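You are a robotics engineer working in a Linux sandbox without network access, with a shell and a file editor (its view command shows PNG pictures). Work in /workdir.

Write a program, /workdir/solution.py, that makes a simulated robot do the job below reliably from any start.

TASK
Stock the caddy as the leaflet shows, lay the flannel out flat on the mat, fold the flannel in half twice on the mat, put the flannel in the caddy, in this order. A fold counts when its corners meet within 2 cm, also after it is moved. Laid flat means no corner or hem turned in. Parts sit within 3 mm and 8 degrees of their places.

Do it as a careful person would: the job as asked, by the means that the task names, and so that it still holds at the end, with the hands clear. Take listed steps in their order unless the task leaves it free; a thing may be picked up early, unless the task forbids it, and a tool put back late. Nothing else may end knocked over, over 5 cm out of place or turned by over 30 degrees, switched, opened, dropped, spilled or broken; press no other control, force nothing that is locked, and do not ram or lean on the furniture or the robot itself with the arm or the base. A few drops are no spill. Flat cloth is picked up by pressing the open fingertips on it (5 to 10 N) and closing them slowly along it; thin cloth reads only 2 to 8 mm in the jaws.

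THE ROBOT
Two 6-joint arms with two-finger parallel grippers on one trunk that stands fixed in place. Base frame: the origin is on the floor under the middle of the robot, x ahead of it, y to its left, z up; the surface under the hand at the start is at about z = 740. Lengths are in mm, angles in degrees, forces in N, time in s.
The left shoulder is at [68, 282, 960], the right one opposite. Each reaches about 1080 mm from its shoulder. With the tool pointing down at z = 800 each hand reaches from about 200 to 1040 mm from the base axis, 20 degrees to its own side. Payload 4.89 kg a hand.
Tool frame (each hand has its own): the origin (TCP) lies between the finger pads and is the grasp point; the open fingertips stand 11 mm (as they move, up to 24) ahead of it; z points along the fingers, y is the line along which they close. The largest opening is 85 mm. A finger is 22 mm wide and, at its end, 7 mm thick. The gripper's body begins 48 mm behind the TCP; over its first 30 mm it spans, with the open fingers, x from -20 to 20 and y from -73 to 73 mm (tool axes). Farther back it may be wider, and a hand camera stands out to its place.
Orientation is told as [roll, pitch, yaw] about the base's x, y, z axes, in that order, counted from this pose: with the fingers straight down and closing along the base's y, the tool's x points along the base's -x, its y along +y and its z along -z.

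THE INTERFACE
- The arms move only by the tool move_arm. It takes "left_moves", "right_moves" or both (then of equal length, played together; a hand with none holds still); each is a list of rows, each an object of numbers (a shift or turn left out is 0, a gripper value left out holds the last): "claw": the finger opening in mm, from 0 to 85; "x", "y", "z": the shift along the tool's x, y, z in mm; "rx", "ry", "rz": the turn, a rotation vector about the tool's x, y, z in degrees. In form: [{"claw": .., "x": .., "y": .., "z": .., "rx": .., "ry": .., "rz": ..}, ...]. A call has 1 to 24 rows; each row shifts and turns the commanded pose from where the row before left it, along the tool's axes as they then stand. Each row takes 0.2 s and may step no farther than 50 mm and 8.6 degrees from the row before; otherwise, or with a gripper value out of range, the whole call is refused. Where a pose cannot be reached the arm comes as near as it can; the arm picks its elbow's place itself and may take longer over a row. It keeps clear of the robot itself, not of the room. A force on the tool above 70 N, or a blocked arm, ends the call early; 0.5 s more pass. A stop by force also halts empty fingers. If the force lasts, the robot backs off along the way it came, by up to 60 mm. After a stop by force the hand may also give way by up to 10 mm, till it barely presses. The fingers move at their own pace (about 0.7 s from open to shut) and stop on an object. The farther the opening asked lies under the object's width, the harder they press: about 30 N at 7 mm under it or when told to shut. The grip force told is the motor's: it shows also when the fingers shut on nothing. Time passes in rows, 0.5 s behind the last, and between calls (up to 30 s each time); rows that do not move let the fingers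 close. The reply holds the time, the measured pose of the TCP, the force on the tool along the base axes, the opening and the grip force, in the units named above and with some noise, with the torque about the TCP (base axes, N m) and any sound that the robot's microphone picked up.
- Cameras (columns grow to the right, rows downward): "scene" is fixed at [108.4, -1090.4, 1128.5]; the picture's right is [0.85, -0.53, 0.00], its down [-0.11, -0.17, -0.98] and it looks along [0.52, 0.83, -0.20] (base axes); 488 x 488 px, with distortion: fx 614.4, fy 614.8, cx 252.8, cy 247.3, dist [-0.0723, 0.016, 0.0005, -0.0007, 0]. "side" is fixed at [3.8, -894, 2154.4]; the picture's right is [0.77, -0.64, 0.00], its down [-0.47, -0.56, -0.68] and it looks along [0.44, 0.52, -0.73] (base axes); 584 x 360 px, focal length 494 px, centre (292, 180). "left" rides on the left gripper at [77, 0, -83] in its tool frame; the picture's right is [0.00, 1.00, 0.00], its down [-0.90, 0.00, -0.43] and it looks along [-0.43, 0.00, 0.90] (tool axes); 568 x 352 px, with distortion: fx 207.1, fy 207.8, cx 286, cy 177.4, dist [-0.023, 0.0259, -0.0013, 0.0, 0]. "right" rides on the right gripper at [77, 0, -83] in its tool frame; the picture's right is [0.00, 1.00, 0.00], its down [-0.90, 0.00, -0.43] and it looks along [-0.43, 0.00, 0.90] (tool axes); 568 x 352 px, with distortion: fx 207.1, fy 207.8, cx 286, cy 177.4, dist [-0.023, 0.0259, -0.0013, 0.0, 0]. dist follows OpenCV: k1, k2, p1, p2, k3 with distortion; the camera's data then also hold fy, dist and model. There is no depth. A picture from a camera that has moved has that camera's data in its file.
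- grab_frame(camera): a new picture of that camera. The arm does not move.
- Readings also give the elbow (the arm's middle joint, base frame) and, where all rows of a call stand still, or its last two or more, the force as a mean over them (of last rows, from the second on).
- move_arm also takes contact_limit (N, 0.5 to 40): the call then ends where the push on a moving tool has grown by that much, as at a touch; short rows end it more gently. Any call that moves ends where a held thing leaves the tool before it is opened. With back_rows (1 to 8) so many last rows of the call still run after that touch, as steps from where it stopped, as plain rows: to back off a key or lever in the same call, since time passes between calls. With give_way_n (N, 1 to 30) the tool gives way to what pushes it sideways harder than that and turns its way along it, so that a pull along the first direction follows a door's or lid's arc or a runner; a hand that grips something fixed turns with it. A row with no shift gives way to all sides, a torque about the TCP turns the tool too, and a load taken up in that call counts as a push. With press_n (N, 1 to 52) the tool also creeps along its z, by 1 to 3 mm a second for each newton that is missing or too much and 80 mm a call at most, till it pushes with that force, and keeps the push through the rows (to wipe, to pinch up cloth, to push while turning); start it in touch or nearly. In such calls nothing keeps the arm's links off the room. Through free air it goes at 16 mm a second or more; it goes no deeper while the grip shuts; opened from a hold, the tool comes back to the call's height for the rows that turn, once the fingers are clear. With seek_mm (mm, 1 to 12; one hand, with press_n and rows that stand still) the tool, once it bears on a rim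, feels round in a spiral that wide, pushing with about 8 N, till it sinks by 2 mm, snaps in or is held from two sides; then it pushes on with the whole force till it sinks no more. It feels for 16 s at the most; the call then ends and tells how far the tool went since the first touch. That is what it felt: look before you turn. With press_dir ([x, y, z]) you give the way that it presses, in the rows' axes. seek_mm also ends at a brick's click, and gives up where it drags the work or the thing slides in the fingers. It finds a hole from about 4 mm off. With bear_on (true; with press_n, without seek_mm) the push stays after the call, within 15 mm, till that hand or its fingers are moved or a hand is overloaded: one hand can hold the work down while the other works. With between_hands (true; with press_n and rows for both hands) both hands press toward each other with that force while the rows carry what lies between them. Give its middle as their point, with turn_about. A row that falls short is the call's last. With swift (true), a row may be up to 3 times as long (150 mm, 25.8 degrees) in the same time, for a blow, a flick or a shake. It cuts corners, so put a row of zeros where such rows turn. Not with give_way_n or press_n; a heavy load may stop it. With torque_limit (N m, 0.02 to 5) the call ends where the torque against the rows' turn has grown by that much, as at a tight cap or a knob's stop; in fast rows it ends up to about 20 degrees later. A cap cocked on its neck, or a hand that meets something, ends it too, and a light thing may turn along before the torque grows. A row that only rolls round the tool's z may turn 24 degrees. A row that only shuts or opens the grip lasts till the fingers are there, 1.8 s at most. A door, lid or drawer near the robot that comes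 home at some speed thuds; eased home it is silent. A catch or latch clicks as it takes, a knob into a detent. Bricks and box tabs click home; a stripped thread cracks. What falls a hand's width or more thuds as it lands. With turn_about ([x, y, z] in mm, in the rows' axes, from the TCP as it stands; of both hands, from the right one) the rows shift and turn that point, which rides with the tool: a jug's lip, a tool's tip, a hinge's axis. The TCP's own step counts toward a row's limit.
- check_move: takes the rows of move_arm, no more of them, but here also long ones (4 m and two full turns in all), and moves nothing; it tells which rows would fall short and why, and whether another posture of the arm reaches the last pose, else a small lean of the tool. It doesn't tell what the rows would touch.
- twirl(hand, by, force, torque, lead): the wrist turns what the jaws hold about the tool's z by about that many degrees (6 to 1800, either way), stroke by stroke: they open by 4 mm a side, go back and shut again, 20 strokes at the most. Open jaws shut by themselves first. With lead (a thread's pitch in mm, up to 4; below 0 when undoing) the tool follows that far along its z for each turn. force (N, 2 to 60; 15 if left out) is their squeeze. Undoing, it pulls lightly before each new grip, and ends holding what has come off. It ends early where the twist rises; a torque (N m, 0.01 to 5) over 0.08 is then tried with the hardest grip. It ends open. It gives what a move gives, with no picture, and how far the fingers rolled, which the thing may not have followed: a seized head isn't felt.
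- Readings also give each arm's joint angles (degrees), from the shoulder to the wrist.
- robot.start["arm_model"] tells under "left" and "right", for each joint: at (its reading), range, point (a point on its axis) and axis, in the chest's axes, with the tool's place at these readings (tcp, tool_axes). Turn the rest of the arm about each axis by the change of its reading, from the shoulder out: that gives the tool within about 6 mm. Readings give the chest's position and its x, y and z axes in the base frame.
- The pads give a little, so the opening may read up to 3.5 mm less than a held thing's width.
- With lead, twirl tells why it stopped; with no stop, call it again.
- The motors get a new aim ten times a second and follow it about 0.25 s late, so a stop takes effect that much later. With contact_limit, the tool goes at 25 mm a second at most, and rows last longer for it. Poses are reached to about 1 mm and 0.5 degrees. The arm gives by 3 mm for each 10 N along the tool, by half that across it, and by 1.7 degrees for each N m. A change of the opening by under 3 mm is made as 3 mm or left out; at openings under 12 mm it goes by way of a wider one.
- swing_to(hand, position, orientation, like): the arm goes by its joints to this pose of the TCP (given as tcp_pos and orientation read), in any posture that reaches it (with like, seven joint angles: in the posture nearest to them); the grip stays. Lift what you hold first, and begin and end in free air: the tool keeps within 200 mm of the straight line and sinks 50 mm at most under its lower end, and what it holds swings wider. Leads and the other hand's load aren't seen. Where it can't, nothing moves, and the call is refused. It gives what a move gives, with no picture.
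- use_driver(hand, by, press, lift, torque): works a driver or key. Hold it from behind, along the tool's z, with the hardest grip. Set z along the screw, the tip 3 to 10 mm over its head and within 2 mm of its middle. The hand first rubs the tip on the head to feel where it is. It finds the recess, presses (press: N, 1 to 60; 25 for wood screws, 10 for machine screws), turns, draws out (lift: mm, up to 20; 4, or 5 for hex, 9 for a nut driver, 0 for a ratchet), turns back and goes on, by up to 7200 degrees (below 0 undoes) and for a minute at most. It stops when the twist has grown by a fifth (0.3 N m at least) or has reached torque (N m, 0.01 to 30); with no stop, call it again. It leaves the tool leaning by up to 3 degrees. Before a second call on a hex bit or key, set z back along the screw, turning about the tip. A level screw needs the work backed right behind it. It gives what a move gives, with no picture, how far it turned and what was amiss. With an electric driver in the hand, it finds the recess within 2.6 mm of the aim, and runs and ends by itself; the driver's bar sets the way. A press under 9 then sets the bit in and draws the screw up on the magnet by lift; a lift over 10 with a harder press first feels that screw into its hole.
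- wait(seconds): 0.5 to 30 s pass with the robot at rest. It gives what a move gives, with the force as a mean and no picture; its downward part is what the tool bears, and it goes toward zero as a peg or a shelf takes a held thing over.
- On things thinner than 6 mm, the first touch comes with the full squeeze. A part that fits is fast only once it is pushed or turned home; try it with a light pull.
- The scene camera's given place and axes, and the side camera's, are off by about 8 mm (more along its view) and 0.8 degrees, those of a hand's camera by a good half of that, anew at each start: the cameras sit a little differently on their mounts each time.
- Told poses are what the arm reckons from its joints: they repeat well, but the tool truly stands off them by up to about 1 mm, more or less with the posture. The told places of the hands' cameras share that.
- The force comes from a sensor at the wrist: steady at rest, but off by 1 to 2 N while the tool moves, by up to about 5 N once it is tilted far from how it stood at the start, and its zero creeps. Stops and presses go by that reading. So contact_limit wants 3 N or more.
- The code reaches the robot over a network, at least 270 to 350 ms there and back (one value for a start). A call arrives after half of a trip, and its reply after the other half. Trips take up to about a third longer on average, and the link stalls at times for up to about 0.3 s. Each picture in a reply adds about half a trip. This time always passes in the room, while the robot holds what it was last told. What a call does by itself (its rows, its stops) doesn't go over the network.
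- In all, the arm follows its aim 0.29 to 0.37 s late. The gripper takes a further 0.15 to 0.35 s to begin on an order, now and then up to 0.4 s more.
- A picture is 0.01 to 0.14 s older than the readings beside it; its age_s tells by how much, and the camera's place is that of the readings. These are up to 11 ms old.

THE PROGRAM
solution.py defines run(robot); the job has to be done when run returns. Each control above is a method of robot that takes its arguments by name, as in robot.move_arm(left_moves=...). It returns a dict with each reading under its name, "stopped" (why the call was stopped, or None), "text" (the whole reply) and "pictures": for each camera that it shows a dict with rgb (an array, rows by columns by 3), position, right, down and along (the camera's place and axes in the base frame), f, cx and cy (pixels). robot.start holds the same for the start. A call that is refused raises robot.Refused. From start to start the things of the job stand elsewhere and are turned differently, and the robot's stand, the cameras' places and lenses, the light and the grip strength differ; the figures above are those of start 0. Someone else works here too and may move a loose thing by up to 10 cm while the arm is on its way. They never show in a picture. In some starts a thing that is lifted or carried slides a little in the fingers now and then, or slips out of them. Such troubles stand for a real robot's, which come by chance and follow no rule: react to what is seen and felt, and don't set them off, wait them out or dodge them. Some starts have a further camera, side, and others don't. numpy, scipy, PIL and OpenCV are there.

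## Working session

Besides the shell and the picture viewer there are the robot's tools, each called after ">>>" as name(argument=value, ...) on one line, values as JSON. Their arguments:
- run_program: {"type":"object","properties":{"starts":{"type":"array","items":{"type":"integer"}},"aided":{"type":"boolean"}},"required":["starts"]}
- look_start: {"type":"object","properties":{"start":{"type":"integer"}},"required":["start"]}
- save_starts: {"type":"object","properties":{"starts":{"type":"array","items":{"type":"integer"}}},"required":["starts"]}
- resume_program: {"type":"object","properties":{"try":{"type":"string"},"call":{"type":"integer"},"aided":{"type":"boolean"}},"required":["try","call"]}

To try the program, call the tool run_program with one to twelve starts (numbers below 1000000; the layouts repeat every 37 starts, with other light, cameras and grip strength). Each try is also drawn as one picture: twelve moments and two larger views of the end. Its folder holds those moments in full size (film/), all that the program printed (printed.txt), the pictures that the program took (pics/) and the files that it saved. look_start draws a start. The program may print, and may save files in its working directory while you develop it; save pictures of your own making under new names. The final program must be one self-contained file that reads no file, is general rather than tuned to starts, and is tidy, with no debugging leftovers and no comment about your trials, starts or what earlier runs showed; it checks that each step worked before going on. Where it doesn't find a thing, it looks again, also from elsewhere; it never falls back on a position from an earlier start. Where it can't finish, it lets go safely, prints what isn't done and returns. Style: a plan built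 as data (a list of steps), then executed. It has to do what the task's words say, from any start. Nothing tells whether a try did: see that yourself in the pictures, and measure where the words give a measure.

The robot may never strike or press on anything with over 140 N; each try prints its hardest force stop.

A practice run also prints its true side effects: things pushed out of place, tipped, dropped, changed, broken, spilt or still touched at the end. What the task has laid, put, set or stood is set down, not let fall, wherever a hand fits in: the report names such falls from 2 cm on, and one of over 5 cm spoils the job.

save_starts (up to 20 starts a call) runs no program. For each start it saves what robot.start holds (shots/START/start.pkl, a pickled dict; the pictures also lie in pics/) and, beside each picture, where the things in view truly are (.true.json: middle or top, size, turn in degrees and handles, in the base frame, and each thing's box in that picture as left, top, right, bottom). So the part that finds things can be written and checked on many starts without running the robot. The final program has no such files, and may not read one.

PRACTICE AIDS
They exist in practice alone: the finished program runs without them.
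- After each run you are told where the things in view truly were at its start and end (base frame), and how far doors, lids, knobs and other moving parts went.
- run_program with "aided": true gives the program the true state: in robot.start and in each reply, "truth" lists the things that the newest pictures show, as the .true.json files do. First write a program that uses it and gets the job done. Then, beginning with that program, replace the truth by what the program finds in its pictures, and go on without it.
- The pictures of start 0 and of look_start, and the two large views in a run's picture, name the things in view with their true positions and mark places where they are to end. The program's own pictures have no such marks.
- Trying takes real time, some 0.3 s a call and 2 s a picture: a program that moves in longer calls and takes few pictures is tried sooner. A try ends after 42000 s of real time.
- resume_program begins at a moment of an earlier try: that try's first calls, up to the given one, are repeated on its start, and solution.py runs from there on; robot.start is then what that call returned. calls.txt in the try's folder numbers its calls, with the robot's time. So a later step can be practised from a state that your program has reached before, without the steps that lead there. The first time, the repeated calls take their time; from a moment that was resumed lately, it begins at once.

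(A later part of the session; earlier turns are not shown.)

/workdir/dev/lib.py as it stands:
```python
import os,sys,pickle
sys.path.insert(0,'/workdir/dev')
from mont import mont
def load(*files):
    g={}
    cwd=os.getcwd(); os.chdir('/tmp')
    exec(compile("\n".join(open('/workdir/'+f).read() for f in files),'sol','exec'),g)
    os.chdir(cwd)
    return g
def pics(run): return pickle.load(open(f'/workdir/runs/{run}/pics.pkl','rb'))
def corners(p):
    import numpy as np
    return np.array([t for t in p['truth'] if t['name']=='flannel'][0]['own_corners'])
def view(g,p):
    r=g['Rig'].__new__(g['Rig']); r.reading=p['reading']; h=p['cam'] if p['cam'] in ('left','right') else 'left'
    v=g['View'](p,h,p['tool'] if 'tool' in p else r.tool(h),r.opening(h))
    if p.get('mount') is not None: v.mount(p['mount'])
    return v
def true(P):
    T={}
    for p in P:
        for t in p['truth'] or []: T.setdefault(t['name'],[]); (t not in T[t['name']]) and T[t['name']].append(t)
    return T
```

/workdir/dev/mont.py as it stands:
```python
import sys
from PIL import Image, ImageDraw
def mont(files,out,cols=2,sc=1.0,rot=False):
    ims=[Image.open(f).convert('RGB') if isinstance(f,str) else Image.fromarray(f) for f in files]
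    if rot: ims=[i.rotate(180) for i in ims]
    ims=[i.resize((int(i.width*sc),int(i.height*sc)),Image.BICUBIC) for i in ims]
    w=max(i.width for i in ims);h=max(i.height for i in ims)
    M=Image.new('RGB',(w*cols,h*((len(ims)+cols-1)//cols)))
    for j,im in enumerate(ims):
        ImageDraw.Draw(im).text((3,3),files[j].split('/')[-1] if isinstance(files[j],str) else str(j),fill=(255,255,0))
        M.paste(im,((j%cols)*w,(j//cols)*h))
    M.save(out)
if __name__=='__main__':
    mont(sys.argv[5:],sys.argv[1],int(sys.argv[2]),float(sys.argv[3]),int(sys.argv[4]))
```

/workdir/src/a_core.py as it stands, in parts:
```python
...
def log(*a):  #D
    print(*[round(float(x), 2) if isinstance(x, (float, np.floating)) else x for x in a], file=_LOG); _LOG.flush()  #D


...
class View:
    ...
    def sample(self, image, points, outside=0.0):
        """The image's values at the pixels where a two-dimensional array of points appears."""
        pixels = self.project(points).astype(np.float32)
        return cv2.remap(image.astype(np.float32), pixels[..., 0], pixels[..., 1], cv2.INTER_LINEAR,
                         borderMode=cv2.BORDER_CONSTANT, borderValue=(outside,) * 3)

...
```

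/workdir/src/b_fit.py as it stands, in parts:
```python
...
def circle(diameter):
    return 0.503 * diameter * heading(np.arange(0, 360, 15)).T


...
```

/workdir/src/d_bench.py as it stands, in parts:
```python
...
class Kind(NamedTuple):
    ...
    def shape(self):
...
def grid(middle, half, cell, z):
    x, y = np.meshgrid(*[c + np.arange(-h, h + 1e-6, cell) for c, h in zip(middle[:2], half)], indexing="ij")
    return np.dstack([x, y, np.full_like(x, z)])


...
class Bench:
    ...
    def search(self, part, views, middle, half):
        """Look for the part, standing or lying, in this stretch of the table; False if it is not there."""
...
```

```bash
cd /workdir && cat dev/c_see_v1.txt dev/f_fold_v1.txt
```

```text
# ---------------------------------------------------------------- seeing the flannel

CLOTH, LAYER = 300.0, 3.0


def cloth_mask(view):
    """The pixels that show the yellow flannel."""
    rgb = cv2.GaussianBlur(view.rgb, (0, 0), 0.7)
    red, green, blue = np.moveaxis(np.log(rgb + 4), -1, 0)
    amount = (rgb[..., 0] + rgb[..., 1]) / 2 - rgb[..., 2]
    mask = ((green - blue) - 0.6 * np.abs(red - green) > 0.38) & (amount > 12)
    inner = ndimage.binary_erosion(mask, iterations=2)
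    return inner | (mask & (amount > 0.45 * ndimage.maximum_filter(amount, 5)))


def patch_edge(patch, points, least=600):
    """The points along the edge of the largest patch; none if it is too small."""
    contours = cv2.findContours(patch.astype(np.uint8), cv2.RETR_EXTERNAL, cv2.CHAIN_APPROX_NONE)[0]
    best = max(contours, key=cv2.contourArea, default=None)
    if best is None or cv2.contourArea(best) < least:
        raise Mishap
    return points[best[:, 0, 1], best[:, 0, 0]]


def lying_outline(view, middle, half):
    """The outline of the flannel on the level plane through middle, as plane points."""
    points = grid(middle, (half, half), 1.0, middle[2])
    return patch_edge(ndimage.binary_opening(view.sample(cloth_mask(view), points) > 0.5), points)[:, :2]


def hanging_outline(view, backdrop, top):
    """The outline of the flannel that hangs from top, on the upright plane that faces the camera."""
    sideways = at_height(across(unit((top - view.position)[:2])), 0)
    points = top + grid((0, -290), (130, 170), 1.0, 0.0)[..., :2] @ np.array([sideways, UP])
    yellow, was_yellow = (picture.sample(cloth_mask(picture), points) > 0.5 for picture in (view, backdrop))
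    blue, was_blue = (picture.sample(cv2.GaussianBlur(picture.rgb[..., 2], (0, 0), 0.5), points) for picture in (view, backdrop))
    darkened = blue + 8 < 0.7 * ndimage.minimum_filter(was_blue, 3)
    return patch_edge(darkened | (yellow & ~ndimage.binary_dilation(was_yellow, iterations=2)), points), sideways


def extreme(points, direction, band=1.5):
    reach = points @ direction
    return points[reach > reach.max() - band].mean(axis=0)


def area(outline):
    return cv2.contourArea(outline.astype(np.float32))


class Corner(NamedTuple):
    """A corner of the flannel, the direction of one of its hems, and the direction into the cloth across that hem."""
    point: np.ndarray
    along: np.ndarray
    inward: np.ndarray

    def refound(self, outline, reach=45.0):
        """The same corner on this outline."""
        near = outline[norm(outline - self.point) < reach]
        if len(near) < 40:
            raise Mishap
        axes = np.array([self.along, self.inward])
        tip = extreme(near, -self.along - self.inward)
        s, t = axes @ (outline[norm(outline - tip) < 50] - tip).T
        hem, end = (s > 5) & (s < 22) & (t < s), (t > 4) & (t < 16) & (s < t)
        if hem.sum() < 5 or end.sum() < 5:
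            return self._replace(point=tip)
        return self._replace(point=tip + np.array([np.median(s[end]), np.median(t[hem])]) @ axes)


def hem_corners(outline, outward):
    """The corners at both ends of the hem that faces this way, from the right to the left as seen from the robot."""
    ends = sorted((extreme(outline, outward + side * across(outward)) for side in (1, -1)), key=lambda point: point.sum())
    along = unit(ends[1] - ends[0])
    inward = -across(along) * np.sign(across(along) @ outward)
    return [Corner(ends[0], along, inward), Corner(ends[1], -along, inward)]


def flaws(outline, size):
    """By how much a rectangle of this size and the outline differ: at its worst corner, along its hems, and in its sides."""
    box = cv2.minAreaRect(outline.astype(np.float32))
    sides = [np.array([*heading(box[2] + 90 * k)]) for k in range(4)]
    corners = np.array([extreme(outline, a + b) for a, b in zip(sides, np.roll(sides, -1, axis=0))])
    lengths = norm(corners - np.roll(corners, 1, axis=0))
    polygon = corners.astype(np.float32)
    hems = max(abs(cv2.pointPolygonTest(polygon, (float(x), float(y)), True)) for x, y in outline[::3])
    return corners, lengths, hems


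# ---------------------------------------------------------------- handling the flannel

FINGERTIPS = tip_ahead(0.0)
HANG_HEIGHT, GRAB_TILT, CORNER_BITE = 1270.0, 68.0, 13.0
HEM_BITE, MAT_MARGIN, FULL_REACH = 11.0, 14.0, 1088.0
STIFFNESS = 0.75


def held_at(hand, point, yaw, least=0.0):
    return leant_to_reach(hand, np.asarray(point, float), yaw, FINGERTIPS, least=least)


def sidelong(point, azimuth, back=0.0):
    """The pose of a hand that points at the point from the side."""
    return pose(point - back * at_height(heading(azimuth), 0), azimuth, GRAB_TILT * heading(azimuth))


class Folder:
    """Spreads the flannel, folds it and puts it away."""

    def __init__(self, rig, bench):
        self.rig, self.bench = rig, bench
        self.backdrop = None

    def on_mat(self, ahead, aside, rise=0.0):
        return at_height(placed((ahead, aside), self.bench.mat), MAT_TOP + rise)

    def direction(self, angle):
        return heading(self.bench.mat[2] + angle)

    def fingertips(self, hand):
        q = self.rig.aim[hand]
        return q[:3] + FINGERTIPS * tool_axes(q)[:, 2]

    def overview(self, layers=1, right=None):
        """The flannel's outline on the mat, seen from above by the left hand."""
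        rig = self.rig
        paths = {"left": [at_least(rig.aim["left"], 880), leant_to_reach("left", self.on_mat(-35, 0, 370), 0.0)]}
        if right is not None:
            paths["right"] = [at_least(rig.aim["right"], 880), right]
        rig.move(paths, claw=dict.fromkeys(paths, 85))
        return lying_outline(rig.look("left"), self.on_mat(0, 0, layers * LAYER), 300)

    def carry(self, paths, **options):
        """Move the hands, and make sure that they still hold the flannel."""
        stopped = self.rig.move(paths, **options)
        if min(self.rig.opening(hand) for hand in paths) < 0.7:
            log("LOST", stopped)  #D
            raise Mishap

    def let_go(self, hands, opening=30.0):
        rig = self.rig
        rig.grip({hand: [opening] for hand in hands})
        rig.move({hand: [shifted(rig.aim[hand], 60 * UP)] for hand in hands}, step=30)

    def pinch_pose(self, hand, corner, bite, level, yaw):
        """The pose from which one finger presses on the hem, by the corner, and the other on the ground beside it."""
        opening = bite + 13
        point = at_height(corner.point + 9 * corner.along + (bite - opening / 2) * corner.inward, level)
        toward = bearing(corner.along * np.sign(corner.along @ (point - shoulder(hand))[:2]))
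        return leant_to_reach(hand, point, yaw + wrap(bearing(corner.along) - yaw, 180), tip_ahead(opening) + 5, toward)

    def pinch(self, corners, yaws, layers=1, bite=HEM_BITE):
        """Look closely at the corners, one for each hand, and pinch their hems."""
        rig, level, corners = self.rig, MAT_TOP + layers * LAYER, dict(corners)

        def poses(rise):
            return {hand: shifted(self.pinch_pose(hand, corner, bite, level, yaws[hand]), rise * UP) for hand, corner in corners.items()}

        rig.move({hand: [at_least(q, 900), q] for hand, q in poses(55).items()}, claw=dict.fromkeys(corners, 85))
        for hand, corner in corners.items():
            corners[hand] = corner.refound(lying_outline(rig.look(hand), at_height(corner.point, level), 90))
            log("corner", hand, corner.point, corners[hand].point, bearing(corner.along))  #D
        rig.move({hand: [shifted(q, 45 * UP), shifted(q, 35 * UP), shifted(q, 25 * UP), shifted(q, 12 * UP), q] for hand, q in poses(0).items()},
                 claw=dict.fromkeys(corners, bite + 13))
        rig.grip({hand: (bite + 13) * np.array([1, 1, 1, 0.5, 0, 0]) for hand in corners}, press_n=7.0)
        for hand in corners: rig.look(hand)  #D
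        self.carry({hand: [shifted(rig.aim[hand], 12 * UP)] for hand in corners})
        return corners

    # -- spreading

    def hang_point(self):
        local = Block(self.bench.mat, MAT_SIZE, 0).local(np.array([690.0, 260.0]))
        return at_height(self.on_mat(*np.clip(local, 55 - np.array(MAT_SIZE) / 2, np.array(MAT_SIZE) / 2 - 55)), HANG_HEIGHT)

    def watch_pose(self):
        top = self.hang_point()
        return sidelong(at_height(top, 925), bearing(top - shoulder("right")), 170)

    def lift_heap(self):
        """Take the heap at a point that sticks out, but not at its very ends, which are likely to be corners."""
        rig = self.rig
        outline = self.overview(right=self.watch_pose())
        self.backdrop = rig.look("right")
        rig.move({"right": [shifted(rig.aim["right"], (-60, -220, 40))]})
        tips = cv2.approxPolyDP(cv2.convexHull(outline.astype(np.float32)), 5, True)[:, 0].astype(float)
        gaps = norm(tips[:, None] - tips)
        ends = np.unravel_index(gaps.argmax(), gaps.shape)
        tip = tips[np.argmax(norm(tips - outline.mean(axis=0)) - 100 * (gaps[list(ends)].min(axis=0) < 35))]
        inward = unit(outline[norm(outline - tip) < 30].mean(axis=0) - tip)
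        log("heap", tips[list(ends)].tolist(), tip, inward)  #D
        q = self.pinch_pose("left", Corner(tip - 9 * across(inward), across(inward), inward), 18, MAT_TOP + LAYER, 0.0)
        rig.move({"left": [shifted(q, 70 * UP)]})
        outline = lying_outline(rig.look("left"), at_height(tip, MAT_TOP + LAYER), 90)
        near = outline[norm(outline - tip) < 30]
        if len(near) < 20:
            raise Mishap
        q = shifted(q, at_height(extreme(near, -inward) - tip, 0))
        rig.move({"left": [shifted(q, 60 * UP), shifted(q, 45 * UP), shifted(q, 30 * UP)]}, claw={"left": 31})
        rig.move({"left": [q]}, contact_limit=5.0)
        rig.grip({"left": 31 * np.array([1, 1, 1, 0.5, 0, 0])}, press_n=7.0, press_dir=downward(q))
        rig.look("left")  #D
        self.carry({"left": [shifted(rig.aim["left"], 40 * UP)]})
        self.carry({"left": [shifted(rig.aim["left"], 220 * UP), held_at("left", self.hang_point(), -60.0)]})
        rig.move({"right": [self.watch_pose()]})

    def sight_tail(self, top):
        """The lowest tip of the hanging flannel, and its middle and its width a little above that tip."""
        view = self.rig.look("right")
        outline, sideways = hanging_outline(view, self.backdrop, top)
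        tip = extreme(outline, -UP)
        level = outline[(np.abs(outline[:, 2] - tip[2] - CORNER_BITE) < 0.7) & (norm(outline - tip) < 45)]
        if len(level) == 0:
            raise Mishap
        ends = extreme(level, sideways, 0.5), extreme(level, -sideways, 0.5)
        return view.position, np.mean(ends, axis=0), norm(ends[0] - ends[1])

    def take_lowest_corner(self):
        """Turn the hanging flannel until its lowest corner is edge-on to the right hand, and grasp that; returns the length between the hands."""
        rig, top, hung = self.rig, self.fingertips("left"), self.rig.aim["left"]
        azimuth, eyes, middles, widths = rig.aim["right"][5], [], [], []

        def turn_to(yaw):
            self.carry({"left": [held_at("left", top, yaw)] * 5})

        def turned(point, angle):
            return top + turn_matrix("z", angle) @ (point - top)

        for yaw in (-60.0, 0.0, 60.0):
            turn_to(yaw)
            eye, middle, width = self.sight_tail(top)
            eyes.append(turned(eye, -yaw)), middles.append(turned(middle, -yaw)), widths.append(width)
        bite, miss = triangulate(eyes, middles)
        angles = np.arange(0.0, 180.0, 2.0)
        shown = np.abs(np.sin(np.radians(angles[:, None] - [bearing(bite - eye) for eye in eyes])))
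        plane = angles[np.argmax(shown @ (np.array(widths) - 2) / norm(shown))]
        log("tail", bite - top, miss, widths, plane, norm(bite - top))  #D
        yaw = wrap(azimuth - plane, 180)
        turn_to(yaw)
        bite = turned(bite, yaw)
        eye, middle, width = self.sight_tail(top)
        seen = eye + unit(middle - eye) * norm(bite - eye)
        log("tail again", seen - bite, width)  #D
        q = sidelong(seen, azimuth)
        q = shifted(q, -10 * tool_axes(q)[:, 2])
        rig.move({"right": [shifted(q, -75 * at_height(heading(azimuth), 0)), q, q]}, step=30, claw={"right": 50})
        rig.look("right")  #D
        rig.grip({"right": [0]})
        rig.look("right")  #D
        self.carry({"right": [shifted(q, 20 * UP)]})
        return norm(seen - top)

    def holding(self, ahead, rise, span, yaws, least=(0.0, 0.0)):
        """The poses in which the hands hold a hem across the mat, from its right edge on."""
        aside = MAT_MARGIN + 10 - MAT_SIZE[1] / 2
        return {hand: held_at(hand, self.on_mat(ahead, aside + span * (hand == "left"), rise), yaws[hand], tilt) for hand, tilt in zip(HANDS, least)}

    def stretch(self, poses):
        """Widen the span until the hem is just taut; poses(span) tells where the hands are."""
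        rig, along = self.rig, at_height(self.direction(90), 0)
        for span in np.arange(250.0, 310.0, 5.0):
            self.carry({hand: [q] * 3 for hand, q in poses(span).items()})
            pull = (rig.force("right") - rig.force("left")) @ along / 2
            if span == 250:
                slack = pull
            log("stretch", span, pull - slack)  #D
            if pull - slack > 0.8:
                return span - (pull - slack - 0.8) / STIFFNESS
        return span

    def lay(self, depth, span, yaws, end, rise):
        """Swing the hanging flannel out over the mat and draw it back down, so that it settles behind the held hem."""
        start = end + depth + 20
        while norm((self.on_mat(start, MAT_MARGIN + 10 - MAT_SIZE[1] / 2) - shoulder("right"))[:2]) > FULL_REACH:
            start -= 2
        tilts = [norm(q[3:5]) for q in self.holding(start, depth + 15, 280, yaws).values()]

        def ready(width):
            return self.holding(start - 130, depth + 40, width, yaws, tilts)

        if span is None:
            self.carry({hand: [q] for hand, q in ready(250).items()}, step=35)
            span = self.stretch(ready)
        self.carry({hand: [q] * 6 for hand, q in ready(span).items()}, step=35)
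        self.rig.look("scene")  #D
        way = [self.holding(start, depth + 15, span, yaws, tilts), self.holding(start - 70, depth - 75, span, yaws, 0.8 * np.array(tilts)),
               self.holding(end + 50, 45, span, yaws), self.holding(end, rise, span, yaws)]
        log("lay", start - end, span, tilts)  #D
        self.carry({hand: [poses[hand] for poses in way] for hand in HANDS}, step=46)

    def next_corner(self, outline):
        """The corner at the far end of the hem that runs out from the right hand on its right."""
        held = self.fingertips("right")[:2]
        reach = norm(outline - held)
        first = min(bearing(point - held) for point in outline[(reach > 170) & (reach < 320)])
        tip = extreme(outline[reach < 325], heading(first - 45))
        hem = outline[(np.abs(norm(outline - tip) - 60) < 3) & ((outline - tip) @ heading(first) < -30)]
        along = unit(extreme(hem, heading(first - 90)) - tip) if len(hem) else -heading(first)
        log("next", tip, norm(tip - held), first, bearing(-along))  #D
        return Corner(tip, along, -across(along))

    def spread(self):
        rig, near = self.rig, MAT_MARGIN + HEM_BITE - MAT_SIZE[0] / 2
        self.lift_heap()
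        length = self.take_lowest_corner()
        yaws = {"left": rig.aim["left"][5], "right": 50.0}
        self.lay(240, length - 8, yaws, near - 25, 20)
        self.let_go(["left"], 45)
        corner = self.next_corner(self.overview())
        self.pinch({"left": corner}, {"left": 30.0})
        held, taken = self.fingertips("right"), self.fingertips("left")
        self.carry({"right": [held_at("right", held + (15, 5, 120), 50.0), held_at("right", held + (40, 20, 300), 50.0)],
                    "left": [held_at("left", taken + (-25, 0, 130), rig.aim["left"][5]), held_at("left", held + (110, 255, 310), 75.0)]}, step=35)
        self.lay(290, None, {"left": 90.0, "right": 50.0}, near, 8)
        for hand in HANDS: rig.look(hand)  #D
        self.let_go(HANDS)
        outline = self.overview(right=CLEAR)
        log("FLAT", area(outline) / CLOTH ** 2, *flaws(outline, None))  #D

    # -- folding

    def fold(self, angle, layers, yaws):
        """Take the hem that faces away from the angle, and lay it on the one opposite."""
        rig, way = self.rig, self.direction(angle)
        bite, level = HEM_BITE + 6 * (layers - 1), MAT_TOP + layers * LAYER
        outline = self.overview(layers, CLEAR)
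        taken = self.pinch(zip(HANDS[::-1], hem_corners(outline, -way)), yaws, layers, bite)
        grips = {hand: self.fingertips(hand)[:2] for hand in HANDS}
        span = norm(grips["left"] - grips["right"])
        middle, along = np.mean(list(grips.values()), axis=0), np.abs(across(way))
        crease = (self.bench.mat[:2] - middle) @ way + MAT_MARGIN - np.abs(self.direction(0) @ way) * MAT_SIZE[0] / 2 - np.abs(self.direction(90) @ way) * MAT_SIZE[1] / 2

        def holding(middle, along, rise):
            return {hand: held_at(hand, at_height(middle + SIDE[hand] * span / 2 * along, level + rise),
                                  yaws[hand] + wrap(bearing(along) - yaws[hand], 180)) for hand in HANDS}

        def follow(*stations, **options):
            self.carry({hand: [poses[hand] for poses in stations] for hand in HANDS}, **options)

        def targets(guesses):
            found = {hand: guesses[hand].refound(lying_outline(rig.look(hand), at_height(guesses[hand].point, level), 110), 70) for hand in HANDS}
            log("targets", *[found[hand].point for hand in HANDS], *[found[hand].point - guesses[hand].point for hand in HANDS])  #D
            ends = [found[hand].point for hand in HANDS]
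            line = unit(ends[0] - ends[1])
            return found, np.mean(ends, axis=0), line, across(line) * np.sign(across(line) @ way)

        follow(holding(middle + crease * way, along, 80), holding(middle + crease * way, along, 195), step=25)
        guesses = {hand: Corner(middle + (crease + 150) * way + SIDE[hand] * (span / 2 + 9) * along, -SIDE[hand] * along, -way) for hand in HANDS}
        guesses, goal, along, way = targets(guesses)
        follow(holding(goal - 150 * way, along, 140), holding(goal - 60 * way, along, 48), step=25)
        guesses, goal, along, way = targets(guesses)
        follow(holding(goal - 35 * way, along, 22), holding(goal - bite * way, along, 4 + layers * LAYER), step=15)
        for hand in HANDS: rig.look(hand)  #D
        self.let_go(HANDS)
        for hand in HANDS: rig.look(hand)  #D

    def stow(self):
        rig, bench, yaws = self.rig, self.bench, {"left": -90.0, "right": 90.0}
        outline = self.overview(4, CLEAR)
        log("FOLDED", *flaws(outline, None))  #D
        self.pinch(zip(HANDS[::-1], hem_corners(outline, self.direction(0))), yaws, 4, 24.0)
        grips = {hand: self.fingertips(hand) for hand in HANDS}
        span = norm(grips["left"] - grips["right"])
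        self.carry({hand: [held_at(hand, grips[hand] + (-20, 0, 90), yaws[hand]), held_at(hand, grips[hand] + (-70, 0, 200), yaws[hand])] for hand in HANDS}, step=25)

        def over_tray(ahead, rise):
            return {hand: held_at(hand, at_height(bench.in_caddy(np.add(TRAY_MIDDLE, (ahead, SIDE[hand] * span / 2))), TRAY_FLOOR + rise), yaws[hand]) for hand in HANDS}

        self.carry({hand: [q] * 4 for hand, q in over_tray(80, 210).items()}, step=25)
        rig.look("scene")  #D
        way = [over_tray(85, 135), over_tray(40, 100), over_tray(-25, 40), over_tray(-52, 14)]
        self.carry({hand: [poses[hand] for poses in way] for hand in HANDS}, step=20)
        self.let_go(HANDS, 36)
        rig.move({"left": [at_least(rig.aim["left"], 950), PARKED["left"]], "right": [at_least(rig.aim["right"], 950), pose(at_height(bench.in_caddy(TRAY_MIDDLE), 950))]}, claw=dict.fromkeys(HANDS, 85))
        rig.look("right")


CLEAR = pose((600, -120, 950))
```

View /workdir/start0/pics/000_side.png

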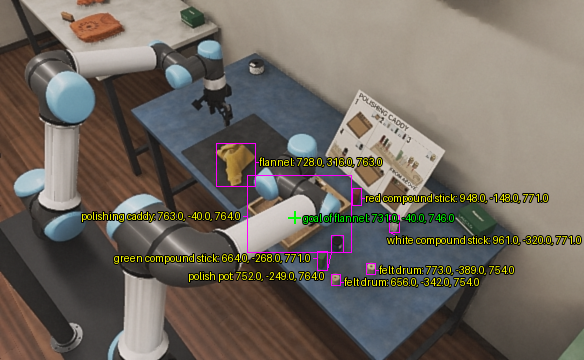

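```bash
cd /workdir && cat dev/ovs.py dev/pq.py dev/lc.sh dev/t23.py; cat shots/0/pics/*scene.true.json | head -c 3000
```

```text
# top views of the overview pictures: ovs.py cols half scale runs...
from lib import *
import numpy as np, cv2, re
g=load('src/a_core.py','src/b_fit.py','src/d_bench.py','src/c_see.py'); globals().update(g)
ims=[]; half=int(sys.argv[2]); sc=float(sys.argv[3])
for a in sys.argv[4:]:
    r,*sel=a.split(':'); P=pics(r); L=open(f'../runs/{r}/log.txt').read().split('\n')
    cal=eval(re.search(r'calibration \S+ (\[.*\])','\n'.join(L)).group(1)); m=np.array(cal[12:14])+[-20,-20]
    I=[int(L[k+1].split()[1]) for k,l in enumerate(L) if l.startswith('OVERVIEW')]
    I=eval('I['+sel[0].replace('~',':')+']') if sel else I[1:]
    for i in np.atleast_1d(I):
        v=view(g,P[i]); pts=grid(m,(half,half),1/sc,745.)
        im=v.sample(v.rgb,pts)[::-1,::-1]
        im=np.ascontiguousarray(np.clip(im*230/np.percentile(im[...,0],97),0,255).astype(np.uint8))
        px=lambda q:(int(sc*(half-(q[1]-m[1]))),int(sc*(half-(q[0]-m[0]))))
        fl=[t for t in P[i]['truth'] or [] if t['name']=='flannel']
        if fl:
            for k,p in enumerate(np.array(fl[0]['own_corners'])):
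                u=px(v.position+(p-v.position)*(745-v.position[2])/(p[2]-v.position[2]))
                cv2.circle(im,u,2,(255,0,0),-1); cv2.putText(im,f"{k}:{int(p[2]-743)}",(u[0]+3,u[1]-3),0,0.35,(0,255,255),1)
        k0=[k for k,l in enumerate(L) if l.startswith(f'   pic {i} ')][0]
        for l in L[k0+1:]:
            if l.startswith('OVERVIEW'): break
            if l.startswith('PINCH'):
                q=np.array(re.findall(r'\[(.*?)\]',l)[1].split(),float); cv2.circle(im,px(q),6,(0,0,255) if 'left' in l else (0,160,0),1)
        cv2.putText(im,f"{r[9:]}/{i} {fl[0]['lies_open'] if fl else ''}",(3,im.shape[0]-5),0,0.4,(255,255,255),1)
        ims.append(im)
mont(ims,'/workdir/v/a.png',int(sys.argv[1]),1.0)
# usage: pq.py out-cols scale crop run:idx,idx run:idx ...   (crop: c = centre crop, f = full)
import sys,pickle
sys.path.insert(0,'/workdir/dev')
from mont import mont
import numpy as np
from PIL import Image, ImageDraw
cols,sc,crop=int(sys.argv[1]),float(sys.argv[2]),sys.argv[3]
ims=[]
for a in sys.argv[4:]:
    run,idx=a.split(':')
    P=pickle.load(open(f'/workdir/runs/{run}/pics.pkl','rb'))
    I=[]
    for t in idx.split(','):
        if '-' in t[1:]: x,y=t.split('-'); I+=list(range(int(x),int(y)+1))
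        else: I.append(int(t))
    for i in I:
        if i>=len(P): continue
        im=Image.fromarray(P[i]['rgb'])
        if P[i]['cam'] in('left','right'):
            im=im.rotate(180)
            if crop=='c': im=im.crop((142,50,422,270))
        elif crop=='c': im=im.crop((130,120,410,340))
        else: im=im.crop((0,60,488,412))
        ImageDraw.Draw(im).text((3,im.size[1]-12),f"{run[8:]} {i} {P[i]['cam']}",fill=(255,60,60))
        ims.append(np.array(im))
mont(ims,'/workdir/v/a.png',cols,sc)
#!/bin/bash
# compact cloth log
awk '/^OVERVIEW/{ov=1;next} /^   pic/{ if(ov||$3=="scene"){print "  ",$2,substr($3,1,1),$NF; ov=0}; next} /^   t /{ if($0 ~ /press_n/){n=split($0,a," "); printf "   t%s %s %s\n",$2,a[n-1],a[n]} if ($0 ~ /force|block|left the/) print; next} /^(PINCH|CORNER|HEMS|END|STRETCH|LAY|FLAT|MISHAP|LOST|GOALS|FOLDED|STOW|   ASTRAY)/' runs/$1/log.txt | sed 's/np.float64//g' | cut -c1-${2:-130} | tr '\n' '|' | sed 's/|OVER/\nOVER/g; s/|END/\nEND/g; s/|MISHAP/\nMISHAP/g; s/  */ /g'; echo
from lib import *
import numpy as np, cv2
g=load('src/a_core.py','src/b_fit.py','src/d_bench.py','src/c_see.py'); globals().update(g)
ims=[]
for a in sys.argv[3:]:
    r,ii=a.split(':')
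    P=pics(r)
    for i in map(int,ii.split(',')):
        if i>=len(P): continue
        v=view(g,P[i]); 
        try: c=corners(P[i])
        except Exception: c=None
        half=int(sys.argv[2])
        o=lying_outline(v,np.array([800,280,745.]),330); m=(o.min(0)+o.max(0))/2
        pts=grid(m,(half,half),1.0,745.)
        im=v.sample(v.rgb,pts)[::-1,::-1]
        im=np.ascontiguousarray(np.clip(im*230/np.percentile(im[...,0],99),0,255).astype(np.uint8))
        if c is not None:
            for k,p in enumerate(c):
                q=v.position+(p-v.position)*(745-v.position[2])/(p[2]-v.position[2])
                u=(int(half-(q[1]-m[1])),int(half-(q[0]-m[0])))
                cv2.circle(im,u,2,(255,0,0),-1); cv2.putText(im,f"{k}:{int(p[2]-743)}",(u[0]+3,u[1]-3),0,0.35,(0,255,255),1)
        cv2.putText(im,f"{r[9:]}/{i}",(3,2*half-5),0,0.4,(255,255,255),1)
        ims.append(im)
mont(ims,'/workdir/v/a.png',int(sys.argv[1]),1.0)
{"time_s": 0.0, "things": [{"name": "red compound stick", "centre": [948.0, -148.0, 771.0], "size": [20.0, 30.0, 62.0], "yaw": -65.0, "tilt": 0, "foot_top_z": [740.0, 802.0], "box": [340, 269, 355, 302]}, {"name": "green compound stick", "centre": [664.0, -268.0, 771.0], "size": [20.0, 30.0, 62.0], "yaw": -72.0, "tilt": 0, "foot_top_z": [740.0, 802.0], "box": [257, 306, 276, 347]}, {"name": "white compound stick", "centre": [961.0, -320.0, 771.0], "size": [20.0, 30.0, 62.0], "yaw": -30.0, "tilt": 0, "foot_top_z": [740.0, 802.0], "box": [405, 287, 421, 324]}, {"name": "felt drum", "centre": [656.0, -342.0, 754.0], "size": [26.0, 25.0, 28.0], "yaw": 177.0, "tilt": 0, "foot_top_z": [740.0, 768.0], "box": [280, 340, 296, 362]}, {"name": "felt drum", "centre": [773.0, -389.0, 754.0], "size": [26.0, 25.0, 28.0], "yaw": -153.0, "tilt": 0, "foot_top_z":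 [740.0, 768.0], "box": [355, 335, 372, 356]}, {"name": "polish pot", "centre": [752.0, -249.0, 764.0], "size": [36.0, 36.0, 48.0], "yaw": 49.0, "tilt": 0, "foot_top_z": [740.0, 788.0], "box": [291, 303, 312, 334]}, {"name": "flannel", "centre": [728.0, 316.0, 763.0], "corners": [[696.0, 395.0, 753.0], [642.0, 215.0, 743.0], [678.0, 204.0, 747.0], [791.0, 393.0, 751.0]], "top_z": 803.0, "own_corners": [[791.0, 393.0, 751.0], [718.0, 330.0, 743.0], [642.0, 215.0, 743.0], [773.0, 291.0, 744.0]], "lies_open": 0.18, "box": [136, 240, 194, 280]}, {"name": "mat", "top": [783.0, 305.0, 742.0], "size": [396.0, 376.0], "yaw": -90.0}, {"name": "caddy", "top": [731.0, -40.0, 746.0], "size": [218.0, 218.0], "yaw": -90.0}, {"name": "polishing caddy", "centre": [763.0, -40.0, 764.0], "size": [236.0, 300.0, 48.0], "yaw": -90.0, "tilt": 0, "foot_top_z": [740.0, 788.0], "box": [156, 266, 337, 330]}]}
```

```bash
cd /workdir && ls runs | tr '\n' ' '; cd dev; python3 ovs.py 6 230 0.6 018_start0 018_start1 018_start2 018_start3 018_start5 018_start8 018_start9 018_start13 018_start14 018_start17 018_start18 018_start24
```

```text
003_start0 004_start0 005_start0 005_start10 005_start4 005_start5 006_start0 006_start10 006_start11 006_start14 006_start2 006_start20 006_start22 006_start5 007_start0 007_start1 007_start14 007_start17 007_start3 007_start8 008_start1 009_start1 010_start1 011_start1 012_start0 012_start14 012_start20 012_start22 012_start3 012_start8 013_start0 013_start1 013_start15 013_start22 013_start24 013_start3 014_start0 014_start1 014_start14 014_start15 014_start22 014_start24 015_start0 015_start1 015_start13 015_start14 015_start15 015_start18 015_start2 015_start22 015_start24 015_start25 015_start6 015_start8 016_start0 016_start1 016_start13 016_start14 016_start17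 016_start18 016_start2 016_start24 016_start3 016_start5 016_start8 016_start9 017_start1 018_start0 018_start1 018_start13 018_start14 018_start17 018_start18 018_start2 018_start24 018_start3 018_start5 018_start8 018_start9 
```

View /workdir/v/a.png

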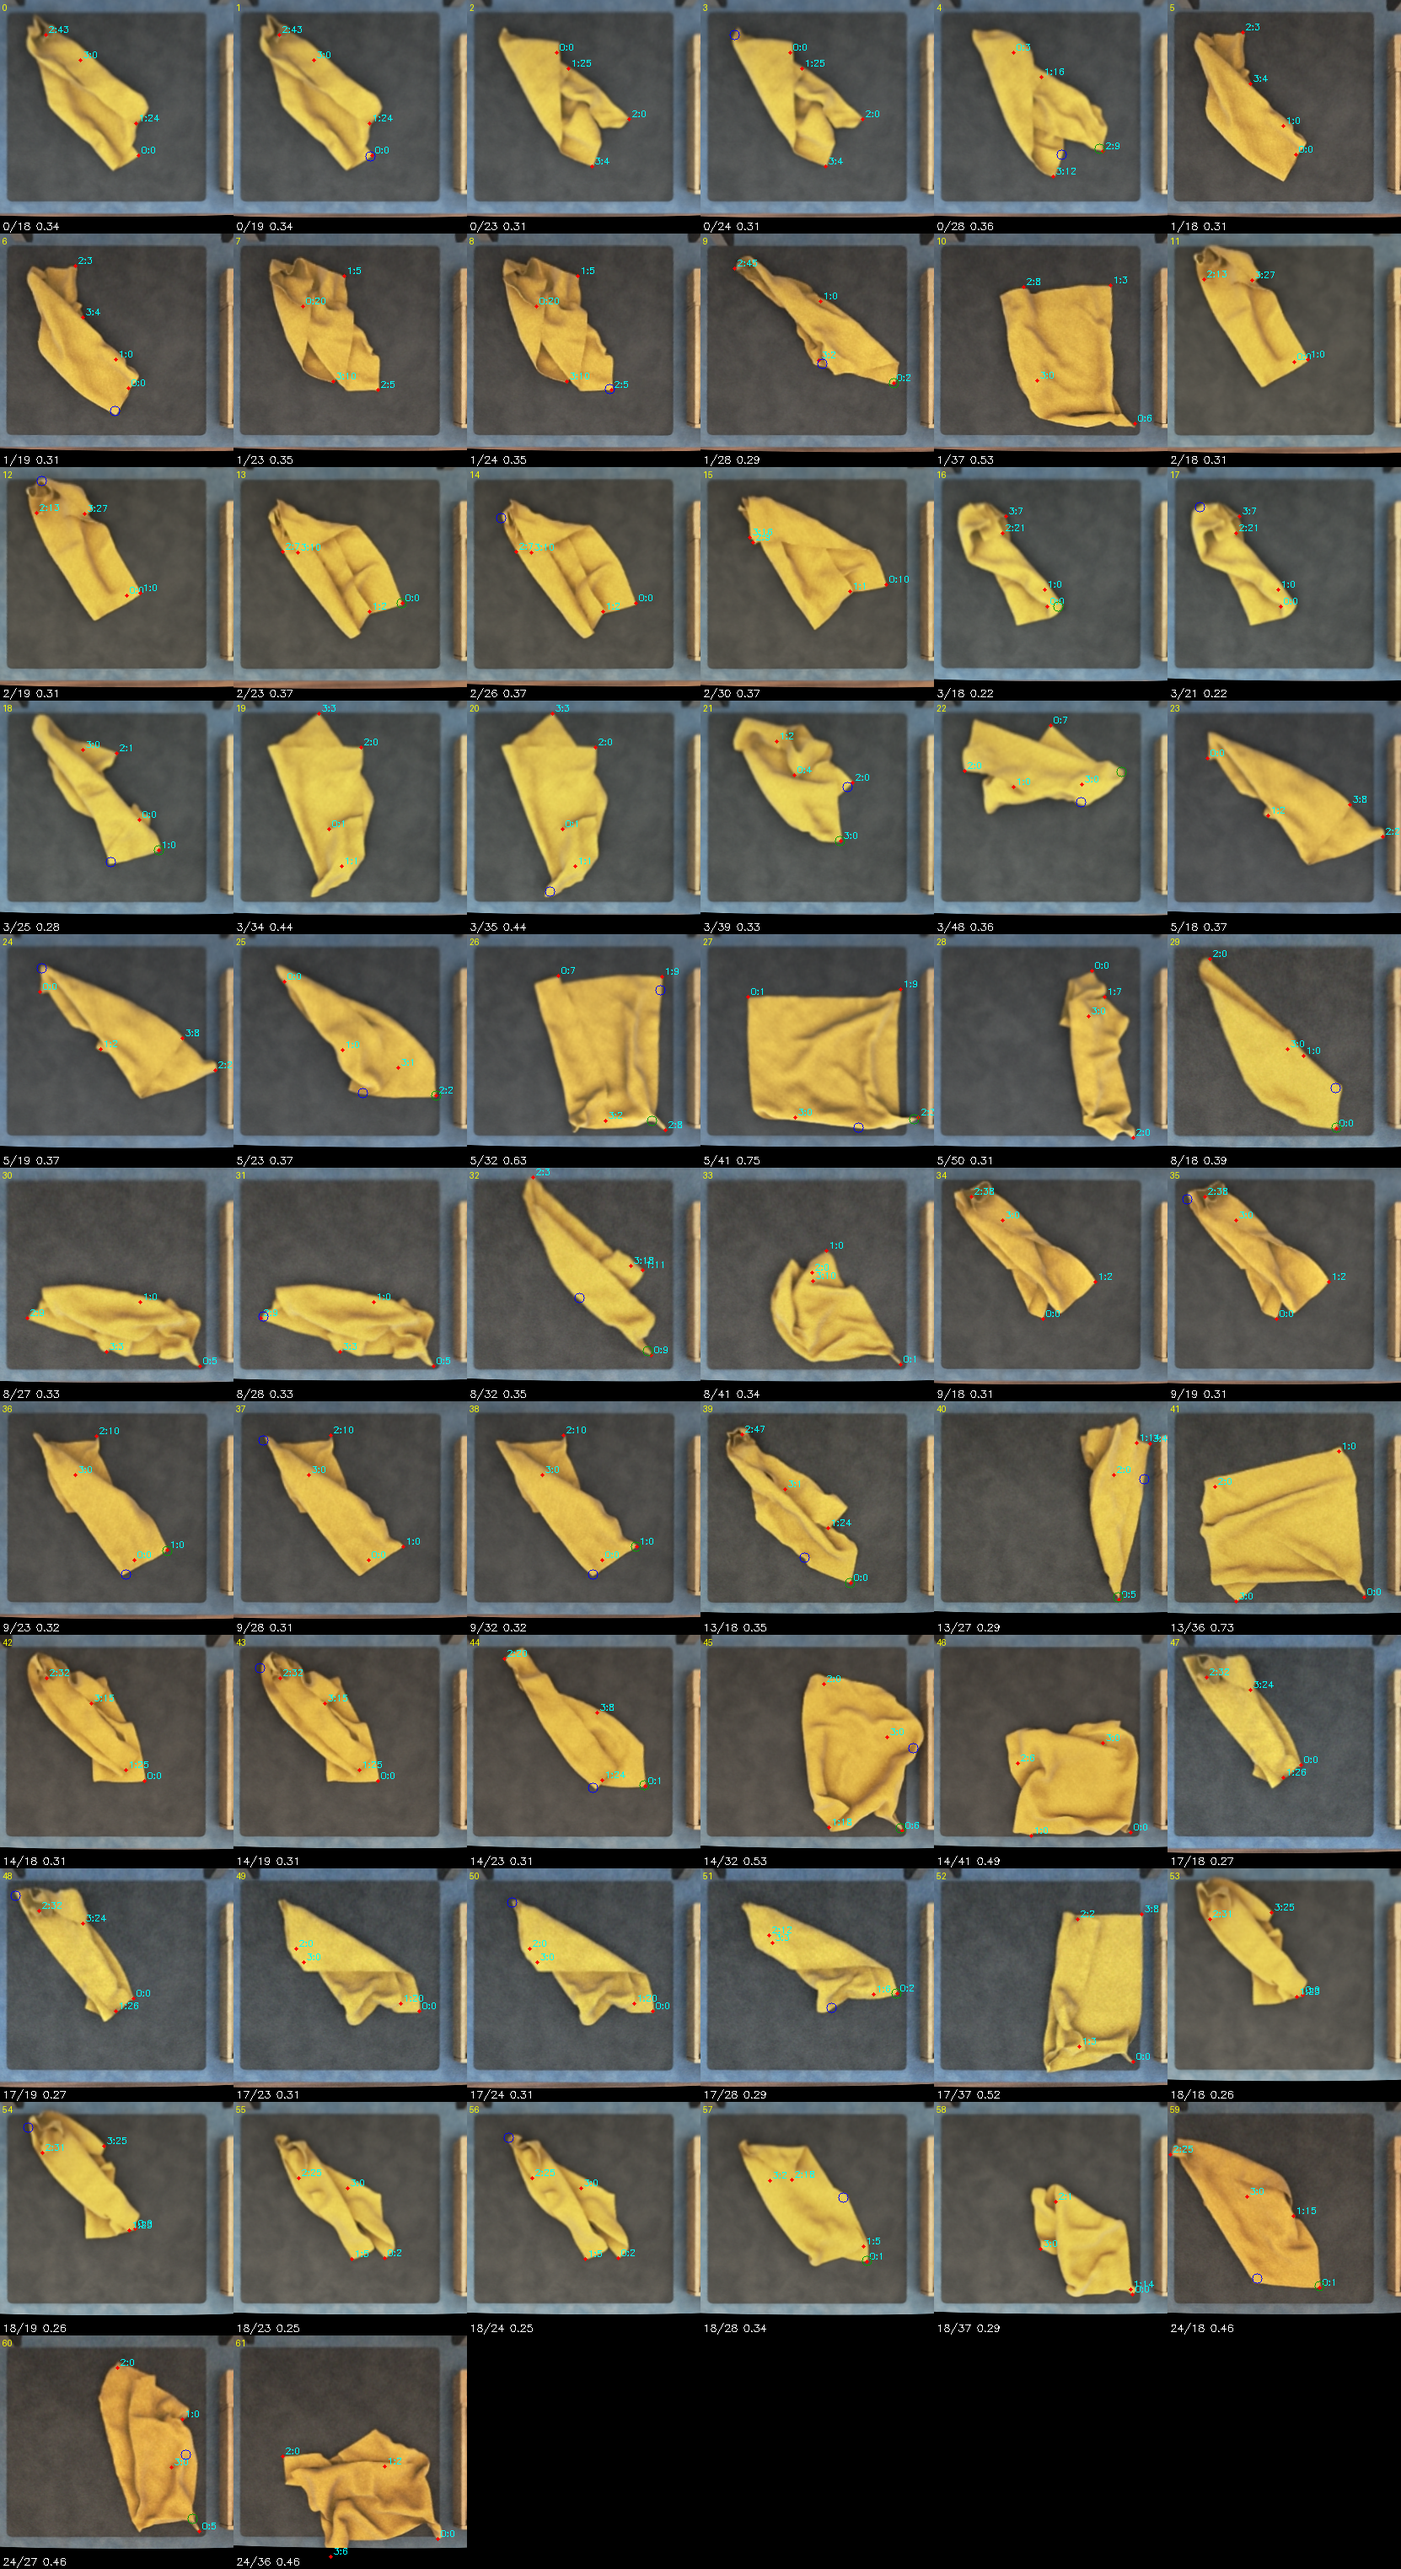

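```bash
cd /workdir; for s in 0 1 2 3 5 8 9 13 14 17 18 24; do echo "s$s: $(grep -E '^(   pic .* (left|scene)|next|tail |MISHAP|LOST|lay)' runs/016_start$s/log.txt | tail -n +8 | awk '{ if($1=="pic") printf "%s%s:%s ", $2,substr($3,1,1),$NF; else printf "%s ", $1}')"; done
```

```text
s0: 14l:0.18 16l:0.18 17l:0.19 tail tail 24s:0.16 lay 25l:0.37 next 26l:0.37 27l:0.38 LOST MISHAP 28s:0.38 
s1: 14l:0.18 16l:0.18 17l:0.19 tail tail 24s:0.14 lay 25l:0.48 next 26l:0.48 27l:0.48 LOST MISHAP 28s:0.48 
s2: 14l:0.18 16l:0.18 17l:0.18 LOST MISHAP 18s:0.18 
s3: 14l:0.18 16l:0.18 17l:0.19 tail tail 24s:0.17 lay 25l:0.36 next 26l:0.36 27l:0.37 28s:0.15 lay 29l:0.71 31l:0.74 32l:0.74 MISHAP 34s:0.74 
s5: 14l:0.16 16l:0.16 17l:0.17 tail tail 24s:0.15 lay 25l:0.44 next 26l:0.44 27l:0.45 LOST MISHAP 28s:0.44 
s8: 14l:0.18 16l:0.18 17l:0.18 LOST MISHAP 18s:0.19 
s9: 14l:0.16 16l:0.16 17l:0.16 tail tail 24s:0.16 lay 25l:0.46 next 26l:0.46 27l:0.46 LOST MISHAP 28s:0.46 
s13: 14l:0.17 16l:0.17 17l:0.17 tail tail 24s:0.19 lay 25l:0.44 next 26l:0.44 27l:0.45 LOST MISHAP 28s:0.45 
s14: 14l:0.19 16l:0.19 17l:0.19 LOST MISHAP 18s:0.19 
s17: 14l:0.17 16l:0.17 18l:0.17 20l:0.17 22l:0.17 24l:0.17 26l:0.17 28l:0.17 30l:0.17 32l:0.17 34l:0.17 36l:0.17 38l:0.17 40l:0.17 
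s18: 14l:0.18 16l:0.18 17l:0.19 LOST MISHAP 18s:0.19 
s24: 14l:0.18 16l:0.18 17l:0.18 LOST MISHAP 18s:0.18 
```

```bash
cd /workdir/dev; cat lib.py; cat > tv.py <<'E'
# top views of given pictures: tv.py cols half scale run:idx,idx ...
from lib import *
import numpy as np, cv2, re
g=load('src/a_core.py','src/b_fit.py','src/d_bench.py'); globals().update(g)
ims=[]; half=int(sys.argv[2]); sc=float(sys.argv[3])
for a in sys.argv[4:]:
    r,sel=a.split(':'); P=pics(r); L=open(f'../runs/{r}/log.txt').read()
    cal=eval(re.search(r'calibration \S+ (\[.*\])',L).group(1)); m=np.array(cal[12:14])+[-20,-20]
    for i in map(int,sel.split(',')):
        if i>=len(P): continue
        v=view(g,P[i]); pts=grid(m,(half,half),1/sc,745.)
        im=v.sample(v.rgb,pts)[::-1,::-1]
        im=np.ascontiguousarray(np.clip(im*230/np.percentile(im[...,0],97),0,255).astype(np.uint8))
        px=lambda q:(int(sc*(half-(q[1]-m[1]))),int(sc*(half-(q[0]-m[0]))))
        fl=[t for t in P[i]['truth'] or [] if t['name']=='flannel']
        if fl:
            for k,p in enumerate(np.array(fl[0]['own_corners'])):
                u=px(v.position+(p-v.position)*(745-v.position[2])/(p[2]-v.position[2]))
                cv2.circle(im,u,2,(255,0,0),-1); cv2.putText(im,f"{k}:{int(p[2]-743)}",(u[0]+3,u[1]-3),0,0.35,(0,255,255),1)
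        cv2.putText(im,f"{r[9:]}/{i} {fl[0]['lies_open'] if fl else ''}",(3,im.shape[0]-5),0,0.4,(255,255,255),1)
        ims.append(im)
mont(ims,'/workdir/v/a.png',int(sys.argv[1]),1.0)
E
python3 tv.py 4 240 0.7 016_start0:25 016_start1:25 016_start3:25,32 016_start5:25 016_start9:25 016_start13:25 016_start2:14
```

```text
import os,sys,pickle
sys.path.insert(0,'/workdir/dev')
from mont import mont
def load(*files):
    g={}
    cwd=os.getcwd(); os.chdir('/tmp')
    exec(compile("\n".join(open('/workdir/'+f).read() for f in files),'sol','exec'),g)
    os.chdir(cwd)
    return g
def pics(run): return pickle.load(open(f'/workdir/runs/{run}/pics.pkl','rb'))
def corners(p):
    import numpy as np
    return np.array([t for t in p['truth'] if t['name']=='flannel'][0]['own_corners'])
def view(g,p):
    r=g['Rig'].__new__(g['Rig']); r.reading=p['reading']; h=p['cam'] if p['cam'] in ('left','right') else 'left'
    v=g['View'](p,h,p['tool'] if 'tool' in p else r.tool(h),r.opening(h))
    if p.get('mount') is not None: v.mount(p['mount'])
    return v
def true(P):
    T={}
    for p in P:
        for t in p['truth'] or []: T.setdefault(t['name'],[]); (t not in T[t['name']]) and T[t['name']].append(t)
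    return T
```

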